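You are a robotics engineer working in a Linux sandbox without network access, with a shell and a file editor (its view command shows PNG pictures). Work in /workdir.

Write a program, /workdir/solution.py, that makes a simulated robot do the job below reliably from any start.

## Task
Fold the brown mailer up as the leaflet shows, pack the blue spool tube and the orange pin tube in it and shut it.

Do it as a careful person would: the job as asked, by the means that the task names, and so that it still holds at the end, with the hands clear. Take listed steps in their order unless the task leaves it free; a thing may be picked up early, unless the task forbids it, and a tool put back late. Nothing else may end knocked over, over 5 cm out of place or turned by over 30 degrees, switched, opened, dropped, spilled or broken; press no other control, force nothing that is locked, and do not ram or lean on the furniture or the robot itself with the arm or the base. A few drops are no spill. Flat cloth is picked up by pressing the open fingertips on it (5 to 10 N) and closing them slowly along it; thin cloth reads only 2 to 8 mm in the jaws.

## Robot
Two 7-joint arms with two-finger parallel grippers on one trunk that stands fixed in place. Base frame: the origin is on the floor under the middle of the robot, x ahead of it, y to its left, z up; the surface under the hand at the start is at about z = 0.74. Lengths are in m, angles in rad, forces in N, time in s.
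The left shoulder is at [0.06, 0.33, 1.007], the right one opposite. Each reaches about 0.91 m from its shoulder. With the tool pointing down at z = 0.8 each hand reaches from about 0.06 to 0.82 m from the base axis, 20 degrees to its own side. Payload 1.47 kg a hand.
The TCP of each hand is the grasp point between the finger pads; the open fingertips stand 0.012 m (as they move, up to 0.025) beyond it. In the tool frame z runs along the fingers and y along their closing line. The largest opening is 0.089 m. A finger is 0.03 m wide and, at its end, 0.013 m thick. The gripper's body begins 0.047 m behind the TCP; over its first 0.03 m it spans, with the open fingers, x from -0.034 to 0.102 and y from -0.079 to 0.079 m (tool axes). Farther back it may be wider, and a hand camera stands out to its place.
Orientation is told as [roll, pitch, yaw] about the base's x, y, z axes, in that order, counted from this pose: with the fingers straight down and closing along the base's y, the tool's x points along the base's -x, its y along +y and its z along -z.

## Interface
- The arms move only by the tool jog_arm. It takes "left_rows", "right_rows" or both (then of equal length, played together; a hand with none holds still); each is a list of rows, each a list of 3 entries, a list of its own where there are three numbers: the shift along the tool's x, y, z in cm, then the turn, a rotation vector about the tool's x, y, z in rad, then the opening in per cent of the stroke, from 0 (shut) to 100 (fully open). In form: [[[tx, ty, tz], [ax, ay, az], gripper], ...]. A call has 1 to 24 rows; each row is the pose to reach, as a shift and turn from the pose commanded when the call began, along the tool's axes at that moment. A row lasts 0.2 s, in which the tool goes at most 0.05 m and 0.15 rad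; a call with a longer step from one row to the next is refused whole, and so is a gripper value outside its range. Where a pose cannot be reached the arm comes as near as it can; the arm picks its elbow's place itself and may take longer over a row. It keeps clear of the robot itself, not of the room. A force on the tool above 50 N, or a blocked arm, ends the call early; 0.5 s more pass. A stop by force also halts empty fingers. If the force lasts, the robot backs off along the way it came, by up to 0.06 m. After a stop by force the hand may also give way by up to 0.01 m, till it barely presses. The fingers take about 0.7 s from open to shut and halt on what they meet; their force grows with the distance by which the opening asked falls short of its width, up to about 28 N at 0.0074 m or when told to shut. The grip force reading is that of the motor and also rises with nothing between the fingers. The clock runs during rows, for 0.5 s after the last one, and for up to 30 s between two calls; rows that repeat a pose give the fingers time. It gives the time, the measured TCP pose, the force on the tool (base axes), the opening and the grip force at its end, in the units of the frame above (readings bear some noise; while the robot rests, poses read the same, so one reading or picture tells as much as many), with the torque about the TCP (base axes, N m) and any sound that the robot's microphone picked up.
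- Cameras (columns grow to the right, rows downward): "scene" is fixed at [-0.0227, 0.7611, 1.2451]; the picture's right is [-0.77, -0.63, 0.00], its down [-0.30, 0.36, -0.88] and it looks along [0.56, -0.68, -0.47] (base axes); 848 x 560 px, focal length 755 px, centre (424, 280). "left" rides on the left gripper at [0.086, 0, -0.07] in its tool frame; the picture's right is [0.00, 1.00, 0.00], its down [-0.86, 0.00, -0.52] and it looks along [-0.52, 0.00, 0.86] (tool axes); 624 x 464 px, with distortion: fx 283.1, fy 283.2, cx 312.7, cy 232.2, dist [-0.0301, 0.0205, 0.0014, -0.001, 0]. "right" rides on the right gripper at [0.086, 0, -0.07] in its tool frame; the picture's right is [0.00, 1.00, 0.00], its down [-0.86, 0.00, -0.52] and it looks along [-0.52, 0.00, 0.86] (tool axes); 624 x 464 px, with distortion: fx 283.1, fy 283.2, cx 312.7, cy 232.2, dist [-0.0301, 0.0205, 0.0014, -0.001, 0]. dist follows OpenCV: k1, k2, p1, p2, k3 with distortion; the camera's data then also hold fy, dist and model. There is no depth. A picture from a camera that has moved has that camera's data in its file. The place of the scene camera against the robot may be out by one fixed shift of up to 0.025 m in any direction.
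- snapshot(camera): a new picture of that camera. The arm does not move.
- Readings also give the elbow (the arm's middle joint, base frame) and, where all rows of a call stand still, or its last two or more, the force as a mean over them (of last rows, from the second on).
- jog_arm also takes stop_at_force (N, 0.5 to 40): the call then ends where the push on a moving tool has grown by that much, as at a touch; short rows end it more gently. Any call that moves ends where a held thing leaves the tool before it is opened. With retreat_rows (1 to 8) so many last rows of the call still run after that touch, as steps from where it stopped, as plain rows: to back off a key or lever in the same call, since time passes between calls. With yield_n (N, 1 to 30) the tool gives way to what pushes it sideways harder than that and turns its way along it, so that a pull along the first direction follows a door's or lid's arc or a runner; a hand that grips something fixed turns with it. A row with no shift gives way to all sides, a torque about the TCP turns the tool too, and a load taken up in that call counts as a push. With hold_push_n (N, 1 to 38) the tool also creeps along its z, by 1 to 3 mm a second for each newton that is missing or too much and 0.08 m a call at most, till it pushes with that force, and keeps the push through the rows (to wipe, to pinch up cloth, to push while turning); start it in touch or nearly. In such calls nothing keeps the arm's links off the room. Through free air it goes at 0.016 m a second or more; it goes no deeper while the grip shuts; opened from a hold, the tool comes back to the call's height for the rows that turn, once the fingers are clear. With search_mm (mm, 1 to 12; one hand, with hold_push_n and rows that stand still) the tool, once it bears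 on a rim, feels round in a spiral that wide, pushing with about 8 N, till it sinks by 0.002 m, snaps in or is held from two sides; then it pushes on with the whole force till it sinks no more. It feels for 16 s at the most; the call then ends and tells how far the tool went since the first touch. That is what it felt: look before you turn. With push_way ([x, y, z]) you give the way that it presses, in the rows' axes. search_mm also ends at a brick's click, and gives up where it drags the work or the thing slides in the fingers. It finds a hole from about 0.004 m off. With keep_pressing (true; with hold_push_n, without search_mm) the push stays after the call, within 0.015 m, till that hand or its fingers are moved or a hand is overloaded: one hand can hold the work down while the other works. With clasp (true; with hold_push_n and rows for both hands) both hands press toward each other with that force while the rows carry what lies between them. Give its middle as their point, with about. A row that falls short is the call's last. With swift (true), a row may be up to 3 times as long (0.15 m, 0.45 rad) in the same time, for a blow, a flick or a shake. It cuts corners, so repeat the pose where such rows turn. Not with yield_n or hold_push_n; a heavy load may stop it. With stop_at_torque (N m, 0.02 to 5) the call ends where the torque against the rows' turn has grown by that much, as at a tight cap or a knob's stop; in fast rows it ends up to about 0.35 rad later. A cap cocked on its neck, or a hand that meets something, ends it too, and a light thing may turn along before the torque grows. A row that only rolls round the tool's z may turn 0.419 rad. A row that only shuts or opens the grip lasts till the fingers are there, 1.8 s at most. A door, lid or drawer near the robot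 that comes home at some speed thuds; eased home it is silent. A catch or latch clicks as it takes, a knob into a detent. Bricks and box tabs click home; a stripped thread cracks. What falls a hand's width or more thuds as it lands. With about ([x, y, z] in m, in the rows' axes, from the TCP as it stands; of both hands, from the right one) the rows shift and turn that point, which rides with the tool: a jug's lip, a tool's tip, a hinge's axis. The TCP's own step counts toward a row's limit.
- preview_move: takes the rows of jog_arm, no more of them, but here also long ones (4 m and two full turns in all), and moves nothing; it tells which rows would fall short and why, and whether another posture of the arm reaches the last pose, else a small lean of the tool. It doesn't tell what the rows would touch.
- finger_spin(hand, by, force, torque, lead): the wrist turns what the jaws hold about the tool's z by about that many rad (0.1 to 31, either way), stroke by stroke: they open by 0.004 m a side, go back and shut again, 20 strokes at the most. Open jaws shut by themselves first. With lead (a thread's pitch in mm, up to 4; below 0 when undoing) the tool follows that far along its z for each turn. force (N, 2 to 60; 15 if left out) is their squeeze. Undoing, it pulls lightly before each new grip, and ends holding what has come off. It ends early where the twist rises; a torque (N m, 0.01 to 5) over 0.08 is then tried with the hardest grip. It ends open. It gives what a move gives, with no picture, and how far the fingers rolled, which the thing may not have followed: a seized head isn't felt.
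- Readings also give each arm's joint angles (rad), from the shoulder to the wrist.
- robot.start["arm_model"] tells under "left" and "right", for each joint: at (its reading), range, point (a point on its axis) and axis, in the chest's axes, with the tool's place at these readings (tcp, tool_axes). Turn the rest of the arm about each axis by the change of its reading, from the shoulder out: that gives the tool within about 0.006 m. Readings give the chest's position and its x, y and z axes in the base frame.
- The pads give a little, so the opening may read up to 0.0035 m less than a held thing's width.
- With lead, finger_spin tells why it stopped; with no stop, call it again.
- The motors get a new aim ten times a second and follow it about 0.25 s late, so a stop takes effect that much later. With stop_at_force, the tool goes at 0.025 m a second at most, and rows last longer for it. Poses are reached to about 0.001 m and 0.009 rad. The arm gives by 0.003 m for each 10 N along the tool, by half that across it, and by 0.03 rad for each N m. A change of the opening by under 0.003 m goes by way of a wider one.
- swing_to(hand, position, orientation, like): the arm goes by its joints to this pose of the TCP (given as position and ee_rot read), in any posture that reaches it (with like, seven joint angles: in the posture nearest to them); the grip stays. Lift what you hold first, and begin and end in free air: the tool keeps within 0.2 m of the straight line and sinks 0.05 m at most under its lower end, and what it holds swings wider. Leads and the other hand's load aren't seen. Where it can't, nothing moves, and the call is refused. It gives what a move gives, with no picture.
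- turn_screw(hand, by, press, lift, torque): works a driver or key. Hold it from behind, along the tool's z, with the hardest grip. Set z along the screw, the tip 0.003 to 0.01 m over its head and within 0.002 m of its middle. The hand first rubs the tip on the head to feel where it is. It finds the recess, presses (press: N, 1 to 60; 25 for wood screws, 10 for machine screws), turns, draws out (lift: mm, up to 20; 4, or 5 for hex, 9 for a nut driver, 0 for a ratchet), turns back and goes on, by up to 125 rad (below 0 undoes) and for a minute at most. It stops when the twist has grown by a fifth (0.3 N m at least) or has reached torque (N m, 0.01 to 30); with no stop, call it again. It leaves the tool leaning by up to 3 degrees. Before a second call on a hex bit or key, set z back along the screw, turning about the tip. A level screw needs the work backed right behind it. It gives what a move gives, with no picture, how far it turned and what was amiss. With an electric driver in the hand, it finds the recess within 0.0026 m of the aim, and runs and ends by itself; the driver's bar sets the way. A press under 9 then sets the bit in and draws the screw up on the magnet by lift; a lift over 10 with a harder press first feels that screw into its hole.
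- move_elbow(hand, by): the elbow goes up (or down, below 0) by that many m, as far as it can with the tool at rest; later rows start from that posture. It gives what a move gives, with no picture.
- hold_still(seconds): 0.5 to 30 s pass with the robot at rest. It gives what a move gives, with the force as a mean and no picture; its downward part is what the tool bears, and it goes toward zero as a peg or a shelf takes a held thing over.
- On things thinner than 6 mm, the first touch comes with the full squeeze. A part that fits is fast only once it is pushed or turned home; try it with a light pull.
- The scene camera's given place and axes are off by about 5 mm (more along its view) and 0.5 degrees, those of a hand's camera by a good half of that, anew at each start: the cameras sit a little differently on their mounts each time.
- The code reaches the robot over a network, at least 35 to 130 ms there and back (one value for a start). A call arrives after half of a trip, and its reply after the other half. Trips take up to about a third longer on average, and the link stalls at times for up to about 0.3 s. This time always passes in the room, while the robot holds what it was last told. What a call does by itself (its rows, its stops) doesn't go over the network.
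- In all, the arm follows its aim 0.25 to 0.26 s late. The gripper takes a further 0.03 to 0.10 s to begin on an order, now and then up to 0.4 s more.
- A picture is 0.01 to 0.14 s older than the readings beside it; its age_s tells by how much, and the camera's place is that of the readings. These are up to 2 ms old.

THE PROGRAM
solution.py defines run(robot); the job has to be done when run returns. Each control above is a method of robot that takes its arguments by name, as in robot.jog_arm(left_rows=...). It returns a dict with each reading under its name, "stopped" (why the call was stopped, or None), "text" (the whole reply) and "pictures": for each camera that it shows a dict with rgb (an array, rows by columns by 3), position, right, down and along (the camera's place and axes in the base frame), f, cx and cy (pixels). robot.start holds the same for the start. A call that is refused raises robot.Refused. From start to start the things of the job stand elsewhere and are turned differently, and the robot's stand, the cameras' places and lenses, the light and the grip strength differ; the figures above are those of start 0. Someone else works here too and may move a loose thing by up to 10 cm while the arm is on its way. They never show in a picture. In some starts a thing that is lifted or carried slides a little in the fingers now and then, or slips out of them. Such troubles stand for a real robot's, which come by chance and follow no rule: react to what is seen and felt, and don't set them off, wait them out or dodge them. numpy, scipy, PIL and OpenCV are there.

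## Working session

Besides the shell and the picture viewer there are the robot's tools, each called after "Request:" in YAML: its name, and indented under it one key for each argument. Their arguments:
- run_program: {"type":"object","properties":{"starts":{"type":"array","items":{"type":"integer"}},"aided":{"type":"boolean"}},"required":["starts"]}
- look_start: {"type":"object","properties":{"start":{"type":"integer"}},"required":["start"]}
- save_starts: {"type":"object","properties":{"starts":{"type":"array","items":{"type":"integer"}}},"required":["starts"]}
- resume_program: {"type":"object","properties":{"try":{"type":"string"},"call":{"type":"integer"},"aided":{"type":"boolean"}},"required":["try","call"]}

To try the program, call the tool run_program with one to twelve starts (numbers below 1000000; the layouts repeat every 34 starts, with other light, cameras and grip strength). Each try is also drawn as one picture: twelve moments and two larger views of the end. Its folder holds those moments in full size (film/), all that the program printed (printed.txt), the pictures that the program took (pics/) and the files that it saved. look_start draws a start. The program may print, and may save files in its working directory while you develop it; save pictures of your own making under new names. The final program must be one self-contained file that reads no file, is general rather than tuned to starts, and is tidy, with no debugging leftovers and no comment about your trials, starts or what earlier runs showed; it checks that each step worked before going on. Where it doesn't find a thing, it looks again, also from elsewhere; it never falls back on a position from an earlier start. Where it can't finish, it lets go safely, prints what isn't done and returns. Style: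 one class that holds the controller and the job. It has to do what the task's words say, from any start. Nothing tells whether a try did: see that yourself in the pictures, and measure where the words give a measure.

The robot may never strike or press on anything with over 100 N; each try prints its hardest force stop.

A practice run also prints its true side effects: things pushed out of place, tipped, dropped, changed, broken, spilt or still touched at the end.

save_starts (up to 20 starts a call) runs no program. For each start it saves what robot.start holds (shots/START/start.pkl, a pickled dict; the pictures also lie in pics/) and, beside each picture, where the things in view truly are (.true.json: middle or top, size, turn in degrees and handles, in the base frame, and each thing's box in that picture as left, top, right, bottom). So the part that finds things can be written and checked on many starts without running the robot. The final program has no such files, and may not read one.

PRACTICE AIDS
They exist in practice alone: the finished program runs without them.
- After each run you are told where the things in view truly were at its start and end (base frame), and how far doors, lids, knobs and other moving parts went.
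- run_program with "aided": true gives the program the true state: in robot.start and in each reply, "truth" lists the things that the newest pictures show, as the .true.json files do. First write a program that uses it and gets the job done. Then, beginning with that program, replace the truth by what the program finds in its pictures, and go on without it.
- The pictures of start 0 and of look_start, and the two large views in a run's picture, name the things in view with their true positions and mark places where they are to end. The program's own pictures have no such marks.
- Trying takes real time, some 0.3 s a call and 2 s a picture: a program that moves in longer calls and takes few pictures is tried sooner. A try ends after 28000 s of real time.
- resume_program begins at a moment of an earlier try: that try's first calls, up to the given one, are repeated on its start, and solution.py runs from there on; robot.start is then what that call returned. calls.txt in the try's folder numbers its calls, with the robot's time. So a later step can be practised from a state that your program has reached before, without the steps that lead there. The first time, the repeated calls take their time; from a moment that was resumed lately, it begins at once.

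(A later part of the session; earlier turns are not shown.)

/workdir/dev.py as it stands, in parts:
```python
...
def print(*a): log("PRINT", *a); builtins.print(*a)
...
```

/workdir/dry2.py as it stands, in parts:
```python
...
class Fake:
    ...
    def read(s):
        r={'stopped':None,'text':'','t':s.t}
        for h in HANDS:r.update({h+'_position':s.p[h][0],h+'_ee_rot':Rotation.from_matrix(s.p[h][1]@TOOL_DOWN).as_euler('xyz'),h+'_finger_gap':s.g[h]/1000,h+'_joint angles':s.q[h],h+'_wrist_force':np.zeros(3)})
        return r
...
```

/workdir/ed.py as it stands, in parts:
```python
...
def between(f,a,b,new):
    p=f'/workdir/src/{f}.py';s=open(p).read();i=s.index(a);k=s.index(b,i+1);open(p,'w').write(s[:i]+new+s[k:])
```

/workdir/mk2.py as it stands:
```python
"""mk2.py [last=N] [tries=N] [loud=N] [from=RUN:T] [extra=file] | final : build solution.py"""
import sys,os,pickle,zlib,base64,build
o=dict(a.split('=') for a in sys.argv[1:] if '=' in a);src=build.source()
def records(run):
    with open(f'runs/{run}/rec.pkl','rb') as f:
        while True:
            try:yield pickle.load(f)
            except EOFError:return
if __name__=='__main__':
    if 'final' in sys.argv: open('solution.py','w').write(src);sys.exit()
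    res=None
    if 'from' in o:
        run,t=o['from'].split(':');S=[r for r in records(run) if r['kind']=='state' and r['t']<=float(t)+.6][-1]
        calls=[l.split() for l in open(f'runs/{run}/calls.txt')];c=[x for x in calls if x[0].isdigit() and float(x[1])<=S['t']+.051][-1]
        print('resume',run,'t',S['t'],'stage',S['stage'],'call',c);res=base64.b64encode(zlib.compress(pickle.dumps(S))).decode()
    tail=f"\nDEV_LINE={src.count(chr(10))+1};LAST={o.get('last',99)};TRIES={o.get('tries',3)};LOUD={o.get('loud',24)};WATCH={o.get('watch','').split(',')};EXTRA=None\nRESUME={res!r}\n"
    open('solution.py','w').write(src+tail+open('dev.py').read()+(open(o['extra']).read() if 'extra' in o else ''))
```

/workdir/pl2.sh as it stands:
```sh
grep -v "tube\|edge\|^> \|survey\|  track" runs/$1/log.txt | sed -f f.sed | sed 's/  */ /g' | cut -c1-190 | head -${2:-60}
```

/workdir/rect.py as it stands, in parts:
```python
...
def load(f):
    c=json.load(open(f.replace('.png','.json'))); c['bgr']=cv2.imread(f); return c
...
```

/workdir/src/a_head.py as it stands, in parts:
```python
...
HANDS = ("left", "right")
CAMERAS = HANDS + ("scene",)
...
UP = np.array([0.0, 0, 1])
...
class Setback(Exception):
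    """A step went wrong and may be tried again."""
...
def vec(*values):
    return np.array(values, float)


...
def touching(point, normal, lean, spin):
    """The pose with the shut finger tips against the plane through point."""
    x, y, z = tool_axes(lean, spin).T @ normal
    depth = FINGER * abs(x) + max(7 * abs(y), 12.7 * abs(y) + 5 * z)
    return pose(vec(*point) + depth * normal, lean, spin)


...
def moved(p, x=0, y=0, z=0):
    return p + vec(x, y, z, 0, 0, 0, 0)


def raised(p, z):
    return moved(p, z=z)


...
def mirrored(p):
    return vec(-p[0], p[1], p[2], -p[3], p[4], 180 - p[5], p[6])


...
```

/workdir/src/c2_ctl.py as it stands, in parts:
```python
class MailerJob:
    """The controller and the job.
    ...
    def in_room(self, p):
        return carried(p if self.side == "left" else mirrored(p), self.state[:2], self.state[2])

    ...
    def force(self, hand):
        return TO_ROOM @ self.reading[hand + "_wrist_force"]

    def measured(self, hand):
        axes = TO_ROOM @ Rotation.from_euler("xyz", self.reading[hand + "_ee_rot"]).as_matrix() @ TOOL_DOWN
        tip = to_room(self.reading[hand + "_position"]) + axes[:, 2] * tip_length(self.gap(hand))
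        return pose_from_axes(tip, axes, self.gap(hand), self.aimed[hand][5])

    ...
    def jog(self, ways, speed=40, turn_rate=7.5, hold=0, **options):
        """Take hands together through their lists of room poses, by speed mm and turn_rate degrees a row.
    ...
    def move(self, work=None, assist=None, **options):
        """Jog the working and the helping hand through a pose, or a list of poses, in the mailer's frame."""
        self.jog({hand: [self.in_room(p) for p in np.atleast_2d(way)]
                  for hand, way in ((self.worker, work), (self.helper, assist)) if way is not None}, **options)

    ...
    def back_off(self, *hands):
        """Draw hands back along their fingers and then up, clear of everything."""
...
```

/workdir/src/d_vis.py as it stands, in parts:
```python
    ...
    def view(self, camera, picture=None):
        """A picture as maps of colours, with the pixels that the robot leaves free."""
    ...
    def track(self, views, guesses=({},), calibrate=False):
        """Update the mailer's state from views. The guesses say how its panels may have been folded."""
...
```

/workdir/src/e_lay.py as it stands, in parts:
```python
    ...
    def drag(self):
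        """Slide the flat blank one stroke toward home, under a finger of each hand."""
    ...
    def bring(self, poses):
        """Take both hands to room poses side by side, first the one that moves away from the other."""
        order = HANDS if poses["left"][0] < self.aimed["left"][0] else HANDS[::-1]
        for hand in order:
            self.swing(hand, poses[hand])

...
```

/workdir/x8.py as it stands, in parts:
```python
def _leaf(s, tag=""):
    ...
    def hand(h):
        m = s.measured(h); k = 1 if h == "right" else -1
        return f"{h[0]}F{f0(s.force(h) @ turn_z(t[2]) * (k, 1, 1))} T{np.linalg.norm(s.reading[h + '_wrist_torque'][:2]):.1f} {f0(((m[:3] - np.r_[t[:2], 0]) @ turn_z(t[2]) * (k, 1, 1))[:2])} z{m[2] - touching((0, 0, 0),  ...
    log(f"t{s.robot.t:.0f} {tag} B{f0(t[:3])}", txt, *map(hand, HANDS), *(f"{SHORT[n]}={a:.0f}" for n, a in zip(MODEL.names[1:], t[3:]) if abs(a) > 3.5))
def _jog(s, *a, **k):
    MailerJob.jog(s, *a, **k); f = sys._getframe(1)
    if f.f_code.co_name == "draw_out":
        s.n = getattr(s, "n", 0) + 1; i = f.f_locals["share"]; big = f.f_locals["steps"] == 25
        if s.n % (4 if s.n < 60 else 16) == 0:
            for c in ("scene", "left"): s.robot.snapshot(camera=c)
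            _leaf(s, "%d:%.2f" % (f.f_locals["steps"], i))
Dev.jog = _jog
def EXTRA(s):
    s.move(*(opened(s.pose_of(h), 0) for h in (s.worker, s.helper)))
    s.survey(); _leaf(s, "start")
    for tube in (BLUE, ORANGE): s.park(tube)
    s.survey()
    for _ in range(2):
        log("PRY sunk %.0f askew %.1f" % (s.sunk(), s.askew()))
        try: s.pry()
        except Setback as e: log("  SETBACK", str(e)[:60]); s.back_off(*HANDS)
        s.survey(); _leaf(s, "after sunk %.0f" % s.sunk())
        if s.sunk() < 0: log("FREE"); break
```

```bash
cd /workdir; sed -n 1,200p src/b_model.py | head -150
```

```text
# The mailer: panels of card, each hinged to its parent along its own x axis

def both_halves(*half):
    return list(half) + [(-x, y) for x, y in half[::-1]]


def mailer_panels():
    """name: (parent, middle of the hinge on the parent, bearing of the hinge, outline)."""
    ear = [(3.3, 0), (3.3, 46), (6, 47.9), (40.5, 47.9), (54.6, 23), (56.4, 0)]
    wing = [(1.5, 0), (3, 8.5), (13.5, 25), (32, 41.7), (45, 49.8), (75.5, 49.8), (93, 0)]
    panels = {
        "floor": (None, (0, 0), 0, both_halves((88.3, -51.5), (88.3, 51.5))),
        "front": ("floor", (0, -51.5), 180, both_halves((85, 0), (85, 58.4), (11, 58.4), (8, 52), (3, 48.4))),
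        "back": ("floor", (0, 51.5), 0, both_halves((85, 0), (85, 59.1))),
        "lid": ("back", (0, 59.1), 0, both_halves((77, 0), (77, 99.4))),
        "flap": ("lid", (0, 99.4), 0, both_halves((71.8, 0), (71.6, 33), (66, 45.3), (55, 52.6))),
    }
    for side, k in (("left", -1), ("right", 1)):
        for name, parent, x, outline in (("front ear", "front", -85 * k, ear),
                                         ("back ear", "back", 85 * k, ear), ("wing", "lid", 77 * k, wing)):
            sign = -np.sign(x)
            panels[f"{side} {name}"] = (parent, (x, 0), 90 * sign, [(a * sign, b) for a, b in outline])
        panels[f"{side} outer"] = ("floor", (88.3 * k, 0), -90 * k, both_halves((52.8, 0), (52.8, 59)))
        panels[f"{side} top"] = (f"{side} outer", (0, 59), 0, both_halves((48.6, 0), (48.6, 6.7)))
        panels[f"{side} inner"] = (f"{side} top", (0, 6.7), 0, both_halves((48.4, 0), (45.6, 57.6), (10, 57.6), (7, 60.2)))
    return panels


def mailer_model():
    """The panels as masks, with points along their edges and over their faces."""
    panels = mailer_panels()
    names = list(panels)
    masks = np.zeros((len(names), 400, 400), np.uint8)
    carries = np.eye(len(names), dtype=bool)
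    edges, faces = [], []
    for index, (parent, _, _, outline) in enumerate(panels.values()):
        outline = np.array(outline, np.float32)
        if cv2.contourArea(outline, True) < 0:
            outline = outline[::-1]
        cv2.fillPoly(masks[index], [np.round((outline + (100, 80)) * 32).astype(np.int32)], 1, shift=4)
        if parent:
            carries[index] |= carries[names.index(parent)]
        for a, b in zip(outline, np.roll(outline, -1, 0)):
            length = np.linalg.norm(b - a)
            count = round(length / 6)
            edges += [(index, *(a + (b - a) * (i + 0.5) / count), *((b - a) / length)) for i in range(count)]
        faces += [(index, x, y) for x in range(-77, 78, 22) for y in range(-35, 100, 22)
                  if cv2.pointPolygonTest(outline, (x, y), True) > 4]
    edges, faces = np.array(edges), np.array(faces)
    return SimpleNamespace(panels=panels, names=names, masks=masks, carries=carries,
                           edge_panel=edges[:, 0].astype(int), edge=edges[:, 1:3], edge_way=edges[:, 3:],
                           face_panel=faces[:, 0].astype(int), face=faces[:, 1:])


MODEL = mailer_model()


def panel_frames(state):
    """Origins and axes of all panels. A state is X, Y, yaw and the fold of each further panel."""
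    origins, axes = [vec(state[0], state[1], HALF)], [turn_z(state[2])]
    for (parent, hinge, way, _), fold in zip(list(MODEL.panels.values())[1:], state[3:]):
        index = MODEL.names.index(parent)
        origins.append(origins[index] + axes[index][:, :2] @ hinge)
        axes.append(axes[index] @ turn_z(way) @ turn_x(fold))
    return np.array(origins), np.array(axes)


def on_panels(frames, panel, points):
    return frames[0][panel] + np.einsum("nij,nj->ni", frames[1][panel][:, :, :2], points)


def first_card(frames, eye, points):
    """Where the rays from eye to points first meet card, as a share of their length."""
    origins, axes = frames
    start = np.einsum("pji,pj->pi", axes, eye - origins)[:, None]
    way = (points - eye) @ axes
    first = np.full(len(points), np.inf)
    for face in (-HALF, HALF):
        share = (face - start[..., 2]) / (way[..., 2] + 1e-9)
        cell = np.clip((start[..., :2] + share[..., None] * way[..., :2] + (100, 80)) * 2 + 0.5, 0, 399).astype(int)
        met = MODEL.masks[np.arange(len(axes))[:, None], cell[..., 1], cell[..., 0]] & (share > 0)
        first = np.minimum(first, np.where(met, share, np.inf).min(0))
    return first
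```

```bash
cd /workdir; for r in 071_start22 072_start0 072_start22 072_start14; do grep -i "hardest" runs/$r/printed.txt runs/$r/calls.txt | head -2; done; ls runs/072_start22/pics/*left.png | head -20; cat t36.py; cat > t37.py <<'E'
import sys,pickle,numpy as np
from mk2 import records
for run in sys.argv[1:]:
    for r in records(run):
        if r['kind']=='call' and r['r'].get('stopped'): print(run, r['r']['t'], r['r']['stopped'][:300]); 
E
python3 t37.py 072_start22 071_start22; sed -n 1,60p dev.py
```

```text
runs/072_start22/pics/000_left.png
runs/072_start22/pics/005_left.png
runs/072_start22/pics/011_left.png
runs/072_start22/pics/017_left.png
runs/072_start22/pics/019_left.png
runs/072_start22/pics/031_left.png
runs/072_start22/pics/053_left.png
runs/072_start22/pics/059_left.png
runs/072_start22/pics/064_left.png
runs/072_start22/pics/076_left.png
runs/072_start22/pics/082_left.png
runs/072_start22/pics/088_left.png
runs/072_start22/pics/094_left.png
runs/072_start22/pics/100_left.png
runs/072_start22/pics/110_left.png
runs/072_start22/pics/116_left.png
runs/072_start22/pics/121_left.png
runs/072_start22/pics/132_left.png
runs/072_start22/pics/138_left.png
runs/072_start22/pics/144_left.png
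import numpy as np
import solution as S
from solution import *
for name,B,sunk in (('0',(-95,462,-4),47),('14',(28,492,2.2),22),('22',(-117,487,-12),47)):
    entry = np.interp(sunk, (25, 40), (125, 146))
    way = [touching((-out, 258 - sunk - before, 0), UP, lean, spin) for out, before, lean, spin in (
            (entry, 17, (9, -28), 109), (entry, 3, (9, -28), 109), (120, -3, (9, -28), 109), (105, 4, (3, -18), 115),
            (89, 12, (-4, -10), 125), (89, 48, (-6, 1), 102), (89, 70, (-6, 0), 102))]
    for l in way:
        r=mirrored(l); w=[forward(h,posture(h,carried(p,B[:2],B[2]))[0])[2] for h,p in zip(HANDS,(l,r))]
        print(name,round(clearance(l,np.concatenate(hand_shapes(r)))),round(2*-max(np.concatenate(hand_shapes(l))[:,0])),'wrists',[round(1000*np.linalg.norm(w[0][i]-w[1][i])) for i in (5,6)],[round(posture(h,carried(p,B[:2],B[2]))[1]) for h,p in zip(HANDS,(l,r))])
072_start22 111.7 stopped in row 2 (right hand): the force on the tool passed its limit at 50 N (the readings are from after the stop); the commanded pose is now the measured one
072_start22 172.9 stopped in row 3 (left hand): the force on the tool passed its limit at 50 N (the readings are from after the stop); the commanded pose is now the measured one
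071_start22 126.7 stopped in row 2 (left hand): the force on the tool passed its limit at 50 N (the readings are from after the stop); the commanded pose is now the measured one


# ---------------------------------------------------------------- development wrapper
import pickle, time, traceback, sys, copy, builtins
np.set_printoptions(precision=1, suppress=True, linewidth=220)
_log = open("log.txt", "w"); _rec = open("rec.pkl", "wb")
def log(*a): _log.write(" ".join(str(x) for x in a) + "\n"); _log.flush()
def rec(kind, **d): pickle.dump(dict(kind=kind, **d), _rec); _rec.flush()
def print(*a): log("PRINT", *a); builtins.print(*a)
LONG = {"front": "front wall", "back": "back wall", "lid": "lid", "flap": "tuck flap"}
for _s in HANDS:
    LONG.update({f"{_s} {a}": f"{_s} {b}" for a, b in (("front ear", "front ear"), ("back ear", "back ear"), ("wing", "lid wing"), ("outer", "outer wall"), ("top", "wall top"), ("inner", "inner wall"))})
SHORT = dict(zip(MODEL.names[1:], "fw bw lid tuck lfe lbe lw lo lt li rfe rbe rw ro rt ri".split()))
def f1(v): return "(" + " ".join(f"{x:.1f}" for x in v) + ")"
def f0(v): return "(" + " ".join(f"{x:.0f}" for x in v) + ")"
def where():
    f = sys._getframe(); n = []
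    while f:
        if f.f_lineno < DEV_LINE and "solution" in f.f_code.co_filename + "solution" and f.f_globals.get("DEV_LINE") and f.f_code.co_name not in ("jog", "move", "swing", "reach", "<lambda>", "<listcomp>", "wait", "_move", "ease", "_ease", "bring", "bear_down"):
            n.append(f"{f.f_code.co_name}:{f.f_lineno}")
        f = f.f_back
    return (n + ["?"])[0]
class Spy:
    def __init__(s, robot): s.r = robot; s.start = robot.start; s.Refused = robot.Refused; s.t = robot.start["t"]; s.T = {}; s.seen = {}; s.truth(robot.start)
    def truth(s, r):
        t = r.get("truth") or []
        if isinstance(t, dict): t = t.get("things", [])
        for x in t: s.T[x["name"]] = x; s.seen[x["name"]] = s.t
    def __getattr__(s, name):
        def call(**kw):
            try: r = getattr(s.r, name)(**kw)
            except s.Refused as e: log("  REFUSED", name, where(), str(e)[:200]); raise
            s.t = r.get("t", s.t)
            if name == "snapshot": s.truth(r); return r
            if name == "preview_move": return r
            F = {h: TO_ROOM @ r[h + "_wrist_force"] for h in HANDS}
            extra = [l[:150] for l in r["text"].split("\n") if l and not l.startswith(("t:", "left_", "right_", "chest", "left joints", "right joints", "hardest", "stops so"))]
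            rec("call", name=name, at=where(), kw=kw, r={k: v for k, v in r.items() if k not in ("pictures", "truth", "arm_model")}, side=s.job.side, state=s.job.state.copy())
            if extra or r["stopped"] or max(np.linalg.norm(f) for f in F.values()) > LOUD:
                log(f"   {s.t:.0f} {where()}", *(f"{h[0]}F{f0(F[h])} g{1000*r[h+'_finger_gap']:.1f}" for h in HANDS), r["stopped"] or "", *extra)
            return r
        return call
KEEP = "state".split()
class Dev(MailerJob):
    stage = 0; last = None
    def dump(s): rec("state", t=s.robot.t, stage=s.stage, d={k: copy.deepcopy(v) for k, v in s.__dict__.items() if k not in ("robot", "reading", "last", "stage")})
    def true_state(s):
        T = s.robot.T; out = np.full(len(s.state), np.nan); new = lambda n: n in T and s.robot.t - s.robot.seen[n] < 1.5
        if new("brown mailer"): m = T["brown mailer"]; out[:3] = *to_room(m["centre"])[:2], (m["yaw"] + 270) % 360 - 180
        for i, n in enumerate(MODEL.names[1:]):
            if new("brown mailer " + LONG[n]): out[3 + i] = T["brown mailer " + LONG[n]]["now"]
        return out
    def report(s, tag):
        t = s.true_state(); d = s.state - t; d[2] = wrap(d[2]); tilt = s.robot.T.get("brown mailer", {}).get("tilt")
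        log(f"  {tag} {s.robot.t:.0f} {f1(s.state[:3])} err{f1(d[:3])}" + (f" tilt{tilt}" if tilt else ""), f"sh{s.last.share:.2f}" if s.last else "",
            *(f"{SHORT[n]}={a:.0f}" + (f"/{b:.0f}" if abs(a - b) > 2.5 else "?" if np.isnan(b) and s.robot.T else "") for n, a, b in zip(MODEL.names[1:], s.state[3:], t[3:])
              if abs(a - b) > 2.5 or not (abs(a) < 2.5 or abs(a - 90) < 2.5)))
        rec("truth", t=s.robot.t, est=s.state.copy(), true=t)
    def fit(s, *a, **k): s.last = MailerJob.fit(s, *a, **k); return s.last
    def view(s, camera, picture=None):
```

View /workdir/runs/072_start22/pics/100_left.png

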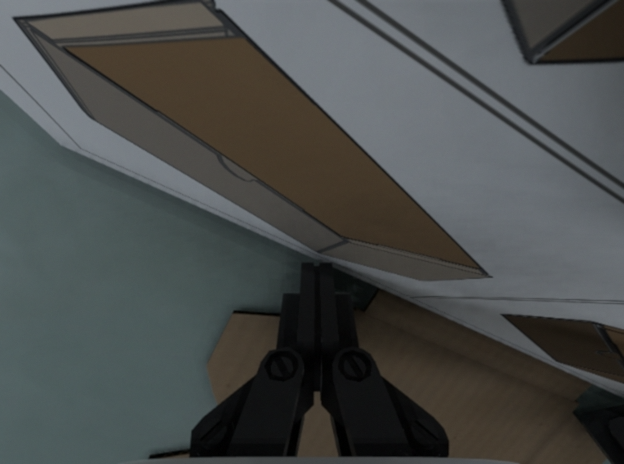

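```bash
cd /workdir; python3 - <<'E'
import json,glob
f=sorted(glob.glob('shots/22/pics/*scene*.true.json'))+sorted(glob.glob('shots/14/pics/*scene*.true.json'))+sorted(glob.glob('shots/1/pics/*scene*.true.json'))
for p in f:
    t=json.load(open(p)); t=t if isinstance(t,list) else t.get('things',t)
    print(p)
    for x in t:
        if any(k in x['name'] for k in ('leaflet','tuck','mailer lid')) or x['name']=='brown mailer': print('  ',{k:v for k,v in x.items() if k not in ('box','handles')})
E
grep -n "def hand_shapes" -A22 src/*.py | cut -d- -f3- | cut -c1-170
```

```text
shots/22/pics/000_scene.true.json
   {'name': 'brown mailer', 'centre': [0.474, 0.183, 0.742], 'size': [0.176, 0.103, 0.003], 'yaw': -119.0, 'tilt': 1, 'foot_top_z': [0.74, 0.745]}
   {'name': 'brown mailer lid', 'centre': [0.614, 0.105, 0.743], 'moves': 'turns', 'axis': [-0.49, -0.87, -0.01], 'pivot': [0.57, 0.13, 0.742], 'now': 0.2, 'shut_open': [90.0, 0.0]}
   {'name': 'brown mailer tuck flap', 'centre': [0.68, 0.069, 0.744], 'moves': 'turns', 'axis': [-0.49, -0.87, -0.01], 'pivot': [0.657, 0.081, 0.743], 'now': 1.7, 'shut_open': [90.0, 0.0]}
   {'name': 'leaflet', 'centre': [0.782, 0.045, 0.873], 'size': [0.42, 0.193, 0.265], 'yaw': -101.0, 'tilt': 0, 'foot_top_z': [0.74, 1.005]}
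shots/14/pics/000_scene.true.json
   {'name': 'brown mailer', 'centre': [0.492, -0.027, 0.742], 'size': [0.176, 0.103, 0.003], 'yaw': -88.0, 'tilt': 1, 'foot_top_z': [0.74, 0.745]}
shots/1/pics/000_scene.true.json
   {'name': 'brown mailer', 'centre': [0.478, 0.058, 0.741], 'size': [0.176, 0.103, 0.003], 'yaw': -120.0, 'tilt': 0, 'foot_top_z': [0.74, 0.743]}
src/a_head.py:184:def hand_shapes(p):
    """Convex hulls that cover a hand at pose p, as arrays of corners."""
    place, axes = tcp(p)
    half, tip = p[6] / 2, tip_length(p[6])
    shapes = [corners((-36, 36), (-54, 54), (-47, -150)), corners((-60, -30), (-24, 24), (-78, -127)),
              corners((36, 106), (-16, 16), (-72, -128))]
    for side in (vec(1, 1, 1), vec(1, -1, 1)):
        shapes.append(corners((-15, 15), (half, half + 13), (tip, tip - 38)) * side)
        shapes.append(np.r_[corners((-15, 15), (half + 2, half + 13), (tip - 14,)),
                            corners((-15, 15), (half + 2, half + 36), (tip - 62,)),
                            corners((-15, 15), (14, 50), (-60,))] * side)
        shapes.append(corners((-8, 8), (50, 88), (-47, -95)) * side)
    return [shape @ axes.T + place for shape in shapes]


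def clearance(p, points):
    """How far the points stay from a hand at pose p; below zero where they are inside it."""
    hulls = (ConvexHull(shape).equations for shape in hand_shapes(p))
    return min((points @ planes[:, :3].T + planes[:, 3]).max(1).min() for planes in hulls)


# Arm kinematics, in the robot's own base frame (m, rad)
```

```bash
cd /workdir; cp -r src src_072; cat > e13.py <<'E'
from ed import *
between('e_lay', '        way = [touching((-out, 258 - sunk - before', '    def drag(self):', '''        way = [touching((-out, 258 - sunk - before, 0), UP, lean, spin) for out, before, lean, spin in (
            (entry, 17, (9, -28), 109), (entry, 3, (9, -28), 109), (120, -3, (9, -28), 109),
            (entry / 2 + 38, 5, (-2, -15), 112), (entry / 2 + 36, 54, (-4, 4), 106), (entry / 2 + 36, 75, (-4, 0), 106))]
        above = moved(way[0], 0, -30, 110)
        self.bring({"left": self.in_room(above), "right": self.in_room(mirrored(above))})
        self.track([self.view(camera) for camera in CAMERAS])
        for _ in range(4):
            try:
                for height, speed in ((12, 40), (-3, 6)):
                    self.move(raised(way[0], height), mirrored(raised(way[0], height)), speed=speed, hold=1)
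                for start, end, steps, push in zip(way, way[1:], (3, 7, 5, 16, 3), (8, 11, 13, 21, 15)):
                    self.draw_out(start, end, steps, push)
                break
            except Setback:
                continue
            finally:
                self.jog({hand: [self.measured(hand), moved(self.measured(hand), 0, -15, 25)] for hand in HANDS}, speed=10)
        self.back_off(*HANDS)

    def draw_out(self, start, end, steps, push):
        """Take both hands, mirrored and pushing down, from start to end in so many steps, or in more under strain."""
        slack, share, lifted = vec(5 if steps > 10 else 12, 14, 40, 0, 0, 0, 0), 0, 0
        for step in range(14 * steps):
            strain = max(abs(self.reading[hand + "_wrist_torque"][1]) for hand in HANDS) / 2.2
            share += np.clip(2.5 * (1 - strain), -0.5, 1) / steps
            goal, ways = start + min(1, share) * (end - start), {}
            goal[5] += 4 * (steps > 10) * (-1) ** step
            for hand, p in zip(HANDS, map(self.in_room, (goal, mirrored(goal)))):
                error = p - self.measured(hand)
                error[2] = 0.55 * (min(self.force(hand)[2], push + 8) - push)
                ways[hand] = [p + np.clip(self.aimed[hand] + 0.7 * error - p, -slack, slack)]
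            self.jog(ways, speed=8, turn_rate=5, hold=2)
            if share > 0.999:
                return
            high = max(p[2] - touching((0, 0, 0), UP, p[3:5], p[5])[2] for p in map(self.measured, HANDS))
            lifted = (lifted + 1) * (high > 1.3)
            if lifted > 3:
                break
        raise Setback("the blank does not come out")

''')
E
PYTHONPATH=. python3 e13.py; sed -n '/def pry/,/def drag/p' src/e_lay.py | head -16
python3 - <<'E'
s=open('/workdir/x8.py').read()
a=s.index('def _jog'); b=s.index('Dev.jog')
s=s[:a]+'''def _jog(s, *a, **k):
    MailerJob.jog(s, *a, **k); f = sys._getframe(1)
    if f.f_code.co_name == "draw_out":
        i, n = f.f_locals["share"], f.f_locals["steps"]; m, j, t = getattr(s, "mark", (0, 0, 0))
        if i > .999 and n != 3 or n > 10 and (m != n or abs(i - j) > .1 or s.robot.t - t > 25):
            s.mark = n, i, s.robot.t
            for c in ("scene", "left"): s.robot.snapshot(camera=c)
            _leaf(s, "%d:%.2f" % (n, i))
'''+s[b:]
s=s.replace("T{np.linalg.norm(s.reading[h + '_wrist_torque'][:2]):.1f}","T{abs(s.reading[h + '_wrist_torque'][1]):.1f}").replace("range(2)","range(1)")
open('/workdir/x8.py','w').write(s)
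E
sed -i 's/(entry, 17, (9, -28), 109), (entry, 3, (9, -28), 109), (120, -3, (9, -28), 109), (105, 4, (3, -18), 115),/(entry, 17, (9, -28), 109), (entry, 3, (9, -28), 109), (120, -3, (9, -28), 109),/; s/(89, 12, (-4, -10), 125), (89, 48, (-6, 1), 102), (89, 70, (-6, 0), 102))/(entry \/ 2 + 38, 5, (-2, -15), 112), (entry \/ 2 + 36, 54, (-4, 4), 102), (entry \/ 2 + 36, 75, (-4, 0), 106))/' t36.py
python3 mk2.py last=1 extra=x8.py loud=60; python3 t36.py
```

```text
    def pry(self):
        """Draw a wedged blank out by both its wings.

        The fingers slide in as wedges between the wings and the board that has caught the flap. Then the
        hands rock upright, so that their sides hold the board back while the fingers draw on.
        """
        self.side = "left"
        sunk = min(self.sunk(), 47)
        entry = np.interp(sunk, (25, 40), (125, 146))
        way = [touching((-out, 258 - sunk - before, 0), UP, lean, spin) for out, before, lean, spin in (
            (entry, 17, (9, -28), 109), (entry, 3, (9, -28), 109), (120, -3, (9, -28), 109),
            (entry / 2 + 38, 5, (-2, -15), 112), (entry / 2 + 36, 54, (-4, 4), 106), (entry / 2 + 36, 75, (-4, 0), 106))]
        above = moved(way[0], 0, -30, 110)
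        self.bring({"left": self.in_room(above), "right": self.in_room(mirrored(above))})
        self.track([self.view(camera) for camera in CAMERAS])
        for _ in range(4):
0 77 85 wrists [354, 240] [0, 0]
0 77 85 wrists [351, 240] [0, 0]
0 31 33 wrists [298, 188] [0, 0]
0 54 58 wrists [304, 234] [0, 0]
0 52 53 wrists [296, 242] [0, 0]
0 53 55 wrists [299, 242] [0, 0]
14 41 43 wrists [303, 198] [0, 0]
14 41 43 wrists [299, 198] [0, 0]
14 31 33 wrists [288, 188] [0, 0]
14 34 37 wrists [281, 213] [0, 0]
14 31 32 wrists [276, 221] [0, 0]
14 32 34 wrists [279, 221] [0, 0]
22 77 85 wrists [340, 240] [0, 0]
22 77 85 wrists [336, 240] [0, 0]
22 31 33 wrists [287, 188] [0, 0]
22 54 58 wrists [297, 234] [0, 0]
22 52 53 wrists [295, 242] [0, 0]
22 53 55 wrists [297, 242] [0, 0]
```

Request:
run_program:
  starts: [0,14,22]
  aided: true

```text
start 0: the program ran to its end; ended at 260 s after 213 calls; force stops 4, the hardest at 50 N; side effects: none; picture: runs/073_start0/film.png
truly, at the start (base frame, m): brown mailer middle [0.44, 0.126, 0.742], turned -102.0 degrees; blue spool tube middle [0.382, 0.394, 0.753], turned 134.0 degrees; brown mailer inside top [0.444, 0.125, 0.743], turned -102.0 degrees; orange pin tube middle [0.481, -0.125, 0.753], turned 177.0 degrees; brown mailer left inner wall middle [0.478, 0.305, 0.742], turned to 0.1 degrees (shut 90.0, open 0.0); brown mailer left wall top middle [0.471, 0.273, 0.742], turned to -0.2 degrees (shut 90.0, open 0.0); brown mailer right inner wall middle [0.403, -0.053, 0.742], turned to 0.1 degrees (shut 90.0, open 0.0); brown mailer left outer wall middle [0.464, 0.241, 0.742], turned to -0.4 degrees (shut 90.0, open 0.0); brown mailer right wall top middle [0.409, -0.022, 0.742], turned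 to 0.1 degrees (shut 90.0, open 0.0); brown mailer right back ear middle [0.496, 0.004, 0.742], turned to 0.8 degrees (shut 90.0, open 0.0); brown mailer right outer wall middle [0.416, 0.01, 0.741], turned to 0.4 degrees (shut 90.0, open 0.0); brown mailer left front ear middle [0.384, 0.247, 0.742], turned to -0.0 degrees (shut 90.0, open 0.0); brown mailer left back ear middle [0.54, 0.215, 0.742], turned to -0.0 degrees (shut 90.0, open 0.0); brown mailer right lid wing middle [0.577, -0.004, 0.742], turned to 0.5 degrees (shut 90.0, open 0.0); brown mailer right front ear middle [0.34, 0.037, 0.742], turned to 0.6 degrees (shut 90.0, open 0.0); brown mailer back wall middle [0.52, 0.109, 0.742], turned to -0.0 degrees (shut 90.0, open 0.0)
truly, at the end (base frame, m): brown mailer middle [0.456, 0.106, 0.741], turned -96.0 degrees; blue spool tube middle [0.432, 0.426, 0.753], turned 180.0 degrees; brown mailer inside top [0.46, 0.105, 0.743], turned -96.0 degrees; orange pin tube middle [0.48, -0.345, 0.753], turned 180.0 degrees; brown mailer left wall top middle [0.471, 0.256, 0.741], turned to -0.1 degrees (shut 90.0, open 0.0); brown mailer left inner wall middle [0.475, 0.287, 0.741], turned to 0.2 degrees (shut 90.0, open 0.0); brown mailer left outer wall middle [0.468, 0.223, 0.741], turned to -0.0 degrees (shut 90.0, open 0.0); brown mailer right wall top middle [0.44, -0.045, 0.742], turned to -0.1 degrees (shut 90.0, open 0.0); brown mailer right outer wall middle [0.444, -0.012, 0.742], turned to -0.0 degrees (shut 90.0, open 0.0); brown mailer right back ear middle [0.524, -0.009, 0.742], turned to 0.7 degrees (shut 90.0, open 0.0); brown mailer right inner wall middle [0.437, -0.076, 0.742], turned to 0.2 degrees (shut 90.0, open 0.0); brown mailer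 left back ear middle [0.546, 0.204, 0.742], turned to 0.4 degrees (shut 90.0, open 0.0); brown mailer left front ear middle [0.388, 0.221, 0.741], turned to 0.1 degrees (shut 90.0, open 0.0); brown mailer right front ear middle [0.366, 0.007, 0.742], turned to 0.5 degrees (shut 90.0, open 0.0); brown mailer right lid wing middle [0.606, -0.009, 0.743], turned to -0.8 degrees (shut 90.0, open 0.0); brown mailer back wall middle [0.537, 0.097, 0.742], turned to 0.4 degrees (shut 90.0, open 0.0)
truly, parts that move: brown mailer left inner wall turns from 90 (shut) to 0 (open) degrees: 0.1 at the start, 0 to 0.3 on the way, 0.2 at the end; brown mailer left wall top turns from 90 (shut) to 0 (open) degrees: -0.2 at the start, -0.3 to 0.1 on the way, -0.1 at the end; brown mailer right inner wall turns from 90 (shut) to 0 (open) degrees: 0.1 at the start, 0 to 0.3 on the way, 0.2 at the end; brown mailer left outer wall turns from 90 (shut) to 0 (open) degrees: -0.4 at the start, -0.6 to 0.8 on the way, -0 at the end; brown mailer right wall top turns from 90 (shut) to 0 (open) degrees: 0.1 at the start, -0.1 to 0.2 on the way, -0.1 at the end; brown mailer right back ear turns from 90 (shut) to 0 (open) degrees: 0.8 at the start, 0.3 to 1 on the way, 0.7 at the end; brown mailer right outer wall turns from 90 (shut) to 0 (open) degrees: 0.4 at the start, -0.4 to 0.6 on the way, -0 at the end; brown mailer left front ear turns from 90 (shut) to 0 (open) degrees: -0 at the start, -0 to 0.1 on the way, 0.1 at the end

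start 14: the program ran to its end; ended at 373 s after 290 calls; force stops 1, the hardest at 50 N; side effects: none; picture: runs/073_start14/film.png
truly, at the start (base frame, m): brown mailer middle [0.492, -0.027, 0.742], turned -88.0 degrees; blue spool tube middle [0.482, 0.264, 0.753], turned 66.0 degrees; brown mailer inside top [0.496, -0.027, 0.744], turned -88.0 degrees; orange pin tube middle [0.416, -0.441, 0.753], turned 117.0 degrees; brown mailer left inner wall middle [0.485, 0.155, 0.742], turned to 0.1 degrees (shut 90.0, open 0.0); brown mailer left wall top middle [0.487, 0.123, 0.742], turned to 0.1 degrees (shut 90.0, open 0.0); brown mailer left front ear middle [0.409, 0.077, 0.742], turned to 1.2 degrees (shut 90.0, open 0.0); brown mailer left outer wall middle [0.488, 0.09, 0.742], turned to 0.8 degrees (shut 90.0, open 0.0); brown mailer left back ear middle [0.568, 0.083, 0.742], turned to 0.6 degrees (shut 90.0, open 0.0); brown mailer front wall middle [0.412, -0.031, 0.742], turned to -0.0 degrees (shut 90.0, open 0.0); brown mailer left lid wing middle [0.649, 0.077, 0.742], turned to 0.6 degrees (shut 90.0, open 0.0); brown mailer back wall middle [0.574, -0.024, 0.742], turned to -0.0 degrees (shut 90.0, open 0.0); brown mailer right front ear middle [0.417, -0.138, 0.743], turned to -0.0 degrees (shut 90.0, open 0.0); brown mailer right inner wall middle [0.5, -0.21, 0.744], turned to -0.0 degrees (shut 90.0, open 0.0); brown mailer right wall top middle [0.498, -0.178, 0.743], turned to -0.1 degrees (shut 90.0, open 0.0); brown mailer right outer wall middle [0.497, -0.145, 0.743], turned to -0.4 degrees (shut 90.0, open 0.0)
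truly, at the end (base frame, m): brown mailer middle [0.558, -0.036, 0.742], turned -83.0 degrees; blue spool tube middle [0.478, 0.425, 0.753], turned 180.0 degrees; brown mailer inside top [0.562, -0.035, 0.743], turned -83.0 degrees; orange pin tube middle [0.416, -0.441, 0.753], turned 117.0 degrees; brown mailer left wall top middle [0.539, 0.114, 0.741], turned to -0.1 degrees (shut 90.0, open 0.0); brown mailer right wall top middle [0.577, -0.185, 0.742], turned to -0.1 degrees (shut 90.0, open 0.0); brown mailer left outer wall middle [0.543, 0.082, 0.742], turned to -0.0 degrees (shut 90.0, open 0.0); brown mailer right inner wall middle [0.581, -0.217, 0.742], turned to 0.2 degrees (shut 90.0, open 0.0); brown mailer left inner wall middle [0.535, 0.146, 0.741], turned to 0.2 degrees (shut 90.0, open 0.0); brown mailer right outer wall middle [0.573, -0.153, 0.742], turned to 0.1 degrees (shut 90.0, open 0.0); brown mailer left back ear middle [0.623, 0.081, 0.742], turned to 0.7 degrees (shut 90.0, open 0.0); brown mailer right front ear middle [0.493, -0.152, 0.742], turned to 0.1 degrees (shut 90.0, open 0.0); brown mailer left front ear middle [0.465, 0.061, 0.742], turned to 0.5 degrees (shut 90.0, open 0.0); brown mailer right back ear middle [0.65, -0.132, 0.742], turned to 0.0 degrees (shut 90.0, open 0.0); brown mailer left lid wing middle [0.705, 0.082, 0.743], turned to -0.2 degrees (shut 90.0, open 0.0); brown mailer back wall middle [0.638, -0.025, 0.742], turned to 0.4 degrees (shut 90.0, open 0.0)
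truly, parts that move: brown mailer left inner wall turns from 90 (shut) to 0 (open) degrees: 0.1 at the start, 0.1 to 0.2 on the way, 0.2 at the end; brown mailer left wall top turns from 90 (shut) to 0 (open) degrees: 0.1 at the start, -0.1 to 0.2 on the way, -0.1 at the end; brown mailer left front ear turns from 90 (shut) to 0 (open) degrees: 1.2 at the start, 0.5 to 1.2 on the way, 0.5 at the end; brown mailer left outer wall turns from 90 (shut) to 0 (open) degrees: 0.8 at the start, -0.1 to 0.9 on the way, -0 at the end; brown mailer left back ear turns from 90 (shut) to 0 (open) degrees: 0.6 at the start, 0.6 to 1.1 on the way, 0.7 at the end; brown mailer front wall turns from 90 (shut) to 0 (open) degrees: -0 at the start, -0 to 0.3 on the way, 0.3 at the end; brown mailer left lid wing turns from 90 (shut) to 0 (open) degrees: 0.6 at the start, -0.6 to 2.7 on the way, -0.2 at the end; brown mailer back wall turns from 90 (shut) to 0 (open) degrees: -0 at the start, -0.1 to 0.4 on the way, 0.4 at the end

start 22: the program ran to its end; ended at 204 s after 152 calls; force stops 1, the hardest at 50 N; side effects: none; picture: runs/073_start22/film.png
truly, at the start (base frame, m): brown mailer middle [0.474, 0.183, 0.742], turned -119.0 degrees; blue spool tube middle [0.413, 0.409, 0.753], turned -59.0 degrees; brown mailer inside top [0.477, 0.181, 0.744], turned -119.0 degrees; orange pin tube middle [0.483, -0.335, 0.753], turned -20.0 degrees; brown mailer right back ear middle [0.491, 0.051, 0.742], turned to 0.9 degrees (shut 90.0, open 0.0); brown mailer right lid wing middle [0.566, 0.019, 0.742], turned to 0.6 degrees (shut 90.0, open 0.0); brown mailer right inner wall middle [0.385, 0.023, 0.742], turned to 0.1 degrees (shut 90.0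, open 0.0); brown mailer right wall top middle [0.4, 0.051, 0.742], turned to 0.1 degrees (shut 90.0, open 0.0); brown mailer right outer wall middle [0.416, 0.08, 0.742], turned to 0.7 degrees (shut 90.0, open 0.0); brown mailer back wall middle [0.545, 0.144, 0.742], turned to -0.0 degrees (shut 90.0, open 0.0); brown mailer lid middle [0.614, 0.105, 0.743], turned to 0.2 degrees (shut 90.0, open 0.0); brown mailer right front ear middle [0.352, 0.128, 0.742], turned to 0.8 degrees (shut 90.0, open 0.0); brown mailer tuck flap middle [0.68, 0.069, 0.744], turned to 1.7 degrees (shut 90.0, open 0.0); brown mailer front wall middle [0.403, 0.222, 0.742], turned to -0.0 degrees (shut 90.0, open 0.0); leaflet middle [0.782, 0.045, 0.873], turned -101.0 degrees; brown mailer left front ear middle [0.456, 0.316, 0.743], turned to -0.0 degrees (shut 90.0, open 0.0)
truly, at the end (base frame, m): brown mailer middle [0.514, 0.13, 0.742], turned -103.0 degrees; blue spool tube middle [0.478, 0.448, 0.753], turned 0.0 degrees; brown mailer inside top [0.518, 0.129, 0.743], turned -103.0 degrees; orange pin tube middle [0.48, -0.345, 0.753], turned 0.0 degrees; brown mailer right wall top middle [0.481, -0.017, 0.742], turned to -0.0 degrees (shut 90.0, open 0.0); brown mailer left wall top middle [0.547, 0.277, 0.741], turned to -0.1 degrees (shut 90.0, open 0.0); brown mailer left outer wall middle [0.54, 0.245, 0.741], turned to -0.1 degrees (shut 90.0, open 0.0); brown mailer right inner wall middle [0.474, -0.048, 0.742], turned to 0.2 degrees (shut 90.0, open 0.0); brown mailer right outer wall middle [0.488, 0.015, 0.742], turned to -0.0 degrees (shut 90.0, open 0.0); brown mailer left front ear middle [0.46, 0.253, 0.742], turned to 0.4 degrees (shut 90.0, open 0.0);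 brown mailer left inner wall middle [0.555, 0.308, 0.741], turned to 0.2 degrees (shut 90.0, open 0.0); brown mailer right back ear middle [0.568, 0.008, 0.742], turned to 0.2 degrees (shut 90.0, open 0.0); brown mailer left back ear middle [0.615, 0.217, 0.742], turned to 0.4 degrees (shut 90.0, open 0.0); brown mailer right front ear middle [0.413, 0.043, 0.742], turned to 0.1 degrees (shut 90.0, open 0.0); brown mailer right lid wing middle [0.649, -0.001, 0.743], turned to -1.1 degrees (shut 90.0, open 0.0); brown mailer front wall middle [0.435, 0.148, 0.742], turned to 0.4 degrees (shut 90.0, open 0.0)
truly, parts that move: brown mailer right back ear turns from 90 (shut) to 0 (open) degrees: 0.9 at the start, 0.2 to 1.1 on the way, 0.2 at the end; brown mailer right lid wing turns from 90 (shut) to 0 (open) degrees: 0.6 at the start, -3 to 7.1 on the way, -1.1 at the end; brown mailer right inner wall turns from 90 (shut) to 0 (open) degrees: 0.1 at the start, -0.1 to 0.3 on the way, 0.2 at the end; brown mailer right wall top turns from 90 (shut) to 0 (open) degrees: 0.1 at the start, -0.2 to 0.2 on the way, -0 at the end; brown mailer right outer wall turns from 90 (shut) to 0 (open) degrees: 0.7 at the start, -0.6 to 0.9 on the way, -0 at the end; brown mailer back wall turns from 90 (shut) to 0 (open) degrees: -0 at the start, -0.1 to 0.6 on the way, 0.4 at the end; brown mailer lid turns from 90 (shut) to 0 (open) degrees: 0.2 at the start, -1.1 to 1.1 on the way, 0.6 at the end; brown mailer right front ear turns from 90 (shut) to 0 (open) degrees: 0.8 at the start, 0.1 to 1 on the way, 0.1 at the end
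```

```bash
cd /workdir; for s in 0 14 22; do sh pl2.sh 073_start$s 34 | cut -c1-150; done
```

```text
t22 start B(-123 456 -11) lF(0 0 -0) T0.0 (149 -4) z219.9 a0 rF(1 -1 0) T0.0 (145 53) z219.8 a0
PRY sunk 45 askew 0.2
t108 7:1.00 B(-98 472 -5) L(-31 776 -5) fl 50 50 lF(5 -1 15) T0.2 (122 204) z0.3 a-29 rF(2 5 6) T0.0 (122 205) z0.7 a-28
t114 5:1.00 B(-97 461 -4) L(-31 773 -5) fl 41 43 lF(7 3 10) T0.1 (111 209) z0.3 a-16 rF(5 2 10) T0.1 (115 206) z0.2 a-16
t116 16:0.06 B(-98 459 -5) L(-31 772 -5) fl 41 41 lF(6 3 12) T0.3 (112 208) z0.6 a-15 rF(9 0 20) T0.1 (110 209) z0.2 a-15
t119 16:0.19 B(-101 454 -5) L(-31 768 -5) fl 40 40 lF(5 8 16) T0.4 (108 210) z0.4 a-13 rF(3 5 18) T0.0 (111 209) z0.0 a-13
t122 16:0.31 B(-98 445 -5) L(-32 760 -5) fl 39 39 lF(4 6 23) T0.1 (111 208) z0.2 a-11 rF(1 5 17) T0.5 (108 210) z-0.1 a-11
t125 16:0.44 B(-96 440 -4) L(-32 759 -4) fl 36 36 lF(1 8 17) T1.1 (110 210) z-0.2 a-9 rF(1 7 21) T0.6 (110 209) z-0.1 a-10 lw=4
t128 16:0.56 B(-99 434 -5) L(-32 756 -4) fl 34 32 lF(2 7 20) T1.0 (111 208) z-0.2 a-8 rF(2 6 18) T1.4 (109 209) z0.1 a-8
 133 draw_out:1034 lF(-3 -1 8) g0.0 rF(2 1 1) g0.2 row 4 (left hand): 50 N 
 151 draw_out:1034 lF(-1 -2 3) g0.0 rF(0 1 5) g0.2 row 3 (right hand): 50 N 
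t167 7:1.00 B(-95 472 -5) L(-34 777 -5) fl 49 49 lF(4 3 9) T0.4 (123 203) z1.0 a-29 rF(7 1 11) T0.2 (119 206) z1.4 a-28
t173 5:1.00 B(-97 461 -5) L(-34 774 -5) fl 41 41 lF(7 0 11) T0.0 (114 207) z0.2 a-15 rF(6 -1 12) T0.0 (111 209) z0.1 a-15
t175 16:0.06 B(-96 459 -4) L(-34 773 -4) fl 41 41 lF(6 1 14) T0.1 (110 210) z0.1 a-14 rF(5 2 12) T0.1 (112 208) z0.5 a-14
t178 16:0.19 B(-97 453 -4) L(-34 768 -5) fl 38 40 lF(4 5 18) T0.0 (108 211) z-0.1 a-12 rF(2 7 14) T0.3 (111 208) z0.4 a-12
t181 16:0.31 B(-99 446 -5) L(-34 763 -5) fl 37 37 lF(3 7 20) T0.1 (111 210) z0.1 a-11 rF(1 8 19) T0.2 (109 210) z0.1 a-11
t184 16:0.44 B(-98 439 -4) L(-35 758 -4) fl 36 36 lF(1 6 17) T1.1 (109 209) z-0.2 a-10 rF(2 4 22) T1.0 (111 209) z0.0 a-10
t187 16:0.56 B(-101 433 -5) L(-35 756 -5) fl 31 31 lF(3 3 20) T1.0 (110 209) z0.0 a-8 rF(2 6 20) T1.3 (110 209) z-0.0 a-8
 189 draw_out:1034 lF(-1 -2 4) g0.0 rF(0 -1 4) g0.2 row 1 (left hand): 50 N 
t206 7:1.00 B(-97 472 -4) L(-40 777 -5) fl 49 51 lF(4 -1 8) T0.2 (119 205) z0.5 a-28 rF(5 -0 15) T0.1 (124 203) z0.5 a-27
t213 5:1.00 B(-98 461 -5) L(-39 774 -5) fl 42 42 lF(6 1 13) T0.1 (113 207) z0.2 a-15 rF(7 -3 13) T0.1 (112 209) z0.3 a-15
t214 16:0.06 B(-99 459 -5) L(-40 774 -5) fl 40 40 lF(7 4 12) T0.4 (111 209) z0.3 a-14 rF(5 2 12) T0.1 (111 210) z0.1 a-14
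t217 16:0.19 B(-98 453 -5) L(-40 769 -5) fl 39 39 lF(4 9 17) T0.3 (110 210) z0.0 a-12 rF(3 5 17) T0.1 (108 211) z0.1 a-12
t221 16:0.31 B(-97 446 -5) L(-41 764 -4) fl 38 36 lF(1 8 20) T0.4 (112 208) z-0.1 a-10 rF(1 7 17) T0.6 (106 211) z0.1 a-11
t224 16:0.44 B(-98 439 -4) L(-41 760 -5) fl 33 35 lF(2 6 19) T0.8 (109 210) z0.1 a-9 rF(-1 8 19) T1.3 (112 209) z0.0 a-9
t227 16:0.55 B(-99 433 -4) L(-41 758 -5) fl 29 31 lF(3 6 17) T1.6 (109 210) z0.1 a-7 rF(2 5 23) T1.0 (113 209) z-0.1 a-8 lw=8 rw=8
 230 draw_out:1034 lF(-3 -2 28) g0.0 rF(-0 -3 4) g0.2 row 4 (right hand): 50 N 
t259 after sunk 57 B(-106 456 -6) lF(1 -1 1) T0.0 (153 8) z220.3 a-0 rF(-1 1 -0) T0.0 (145 39) z220.3 a0
== end t=259 real=495
t17 start B(27 492 2) lF(1 0 0) T0.0 (149 3) z219.9 a0 rF(0 0 -0) T0.0 (151 -7) z219.9 a0
PRY sunk 22 askew 0.8
t83 7:1.00 B(23 506 2) L(70 839 2) fl 27 27 lF(5 -4 10) T0.1 (117 225) z0.5 a-28 rF(4 -5 10) T0.1 (126 226) z0.4 a-28
t89 5:1.00 B(23 508 2) L(70 841 2) fl 27 27 lF(5 3 11) T0.0 (98 216) z0.3 a-16 rF(5 3 12) T0.0 (108 217) z0.2 a-16
t90 16:0.06 B(23 508 2) L(70 841 2) fl 27 27 lF(7 4 15) T0.0 (98 215) z0.2 a-15 rF(7 4 14) T0.0 (107 216) z0.1 a-15
t93 16:0.19 B(28 505 3) L(71 838 3) fl 28 28 lF(3 9 16) T0.1 (96 215) z0.1 a-13 rF(3 9 17) T0.1 (103 212) z-0.0 a-13
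t96 16:0.31 B(28 497 3) L(71 831 3) fl 27 27 lF(0 10 19) T0.1 (95 215) z-0.1 a-11 rF(-1 10 18) T0.1 (103 212) z-0.1 a-11
t99 16:0.44 B(29 491 3) L(71 824 3) fl 28 28 lF(-2 12 18) T0.1 (97 214) z-0.0 a-9 rF(-2 10 20) T0.0 (103 212) z-0.1 a-9
t102 16:0.56 B(29 487 3) L(72 820 3) fl 28 28 lF(-2 11 20) T0.9 (97 213) z0.1 a-8 rF(-1 11 20) T0.7 (104 210) z-0.0 a-8
t105 16:0.66 B(29 483 3) L(72 816 2) fl 26 28 lF(2 10 20) T1.5 (99 213) z-0.1 a-7 rF(2 9 20) T1.4 (105 210) z0.0 a-7
t131 16:0.76 B(29 477 2) L(73 813 2) fl 24 24 lF(9 1 21) T2.5 (100 212) z0.1 a-7 rF(8 2 20) T2.2 (100 212) z-0.2 a-6
t157 16:0.78 B(29 475 2) L(73 812 2) fl 23 23 lF(6 3 21) T2.0 (100 211) z0.0 a-6 rF(8 3 21) T1.9 (100 212) z0.1 a-5
t183 16:0.80 B(30 473 3) L(73 813 2) fl 19 21 lF(6 2 19) T2.4 (96 213) z-0.3 a-6 rF(8 1 21) T1.9 (102 211) z-0.1 a-5
t210 16:0.80 B(30 472 3) L(73 813 2) fl 18 20 lF(7 1 22) T1.7 (96 213) z0.2 a-5 rF(6 5 18) T1.9 (103 211) z0.0 a-5
t236 16:0.82 B(30 472 3) L(73 814 2) fl 17 19 lF(9 -5 23) T1.8 (95 213) z-0.2 a-5 rF(7 1 19) T2.2 (102 210) z-0.0 a-5
t262 16:0.83 B(30 471 3) L(72 813 1) fl 15 19 lF(4 2 20) T1.3 (96 213) z-0.1 a-4 rF(4 1 18) T2.8 (102 211) z0.2 a-5
t288 16:0.85 B(29 471 3) L(72 814 1) fl 14 18 lF(8 -1 22) T1.7 (95 213) z-0.1 a-4 rF(7 1 20) T2.2 (102 210) z-0.2 a-5
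 305 draw_out:1034 lF(-1 1 2) g0.1 rF(-1 -1 4) g0.0 row 1 (right hand): 50 N 
t372 after sunk 46 B(36 558 7) lF(-1 -0 0) T0.0 (141 13) z219.8 a-0 rF(1 1 -0) T0.0 (157 -24) z219.8 a0
== end t=372 real=576
t16 start B(-183 482 -30) lF(-2 -0 0) T0.0 (74 -45) z219.9 a0 rF(-0 1 -1) T0.0 (185 105) z220.1 a-0
PRY sunk 47 askew 1.5
t102 7:1.00 B(-115 493 -12) L(-47 794 -12) fl 50 50 lF(2 2 5) T0.2 (119 205) z1.0 a-30 rF(7 -0 18) T0.3 (122 204) z0.6 a-26
t108 5:1.00 B(-119 483 -13) L(-47 792 -12) fl 42 40 lF(6 1 10) T0.0 (115 207) z0.4 a-15 rF(7 2 10) T0.2 (111 209) z0.1 a-16
t109 16:0.06 B(-121 481 -13) L(-48 790 -13) fl 41 41 lF(6 4 11) T0.3 (112 208) z0.3 a-14 rF(7 -0 20) T0.2 (110 209) z0.4 a-15
t112 16:0.19 B(-123 475 -13) L(-48 785 -13) fl 40 40 lF(5 7 19) T0.0 (109 210) z0.2 a-13 rF(2 6 14) T0.3 (109 210) z0.3 a-13
t115 16:0.31 B(-122 468 -12) L(-49 781 -12) fl 37 37 lF(3 7 19) T0.1 (107 210) z-0.0 a-10 rF(1 7 18) T0.3 (111 209) z-0.0 a-11
t118 16:0.44 B(-123 462 -12) L(-51 776 -12) fl 36 36 lF(0 4 20) T1.1 (108 210) z-0.0 a-9 rF(-0 7 20) T0.5 (112 208) z0.0 a-10
t121 16:0.56 B(-125 456 -12) L(-51 773 -12) fl 33 33 lF(2 3 21) T1.0 (109 209) z0.1 a-8 rF(1 5 21) T1.2 (113 208) z-0.3 a-8 rw=6
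 125 draw_out:1034 lF(-0 1 2) g0.0 rF(1 0 1) g0.5 row 4 (left hand): 50 N 
t141 7:1.00 B(-116 496 -9) L(-59 799 -12) fl 47 53 lF(3 3 7) T0.1 (110 209) z1.7 a-29 rF(7 -3 14) T0.0 (136 194) z0.6 a-25
t203 after sunk 47 B(-130 514 -13) lF(0 -0 -1) T0.0 (136 -32) z220.1 a0 rF(0 0 -0) T0.0 (156 36) z219.7 a0
== end t=203 real=350
```

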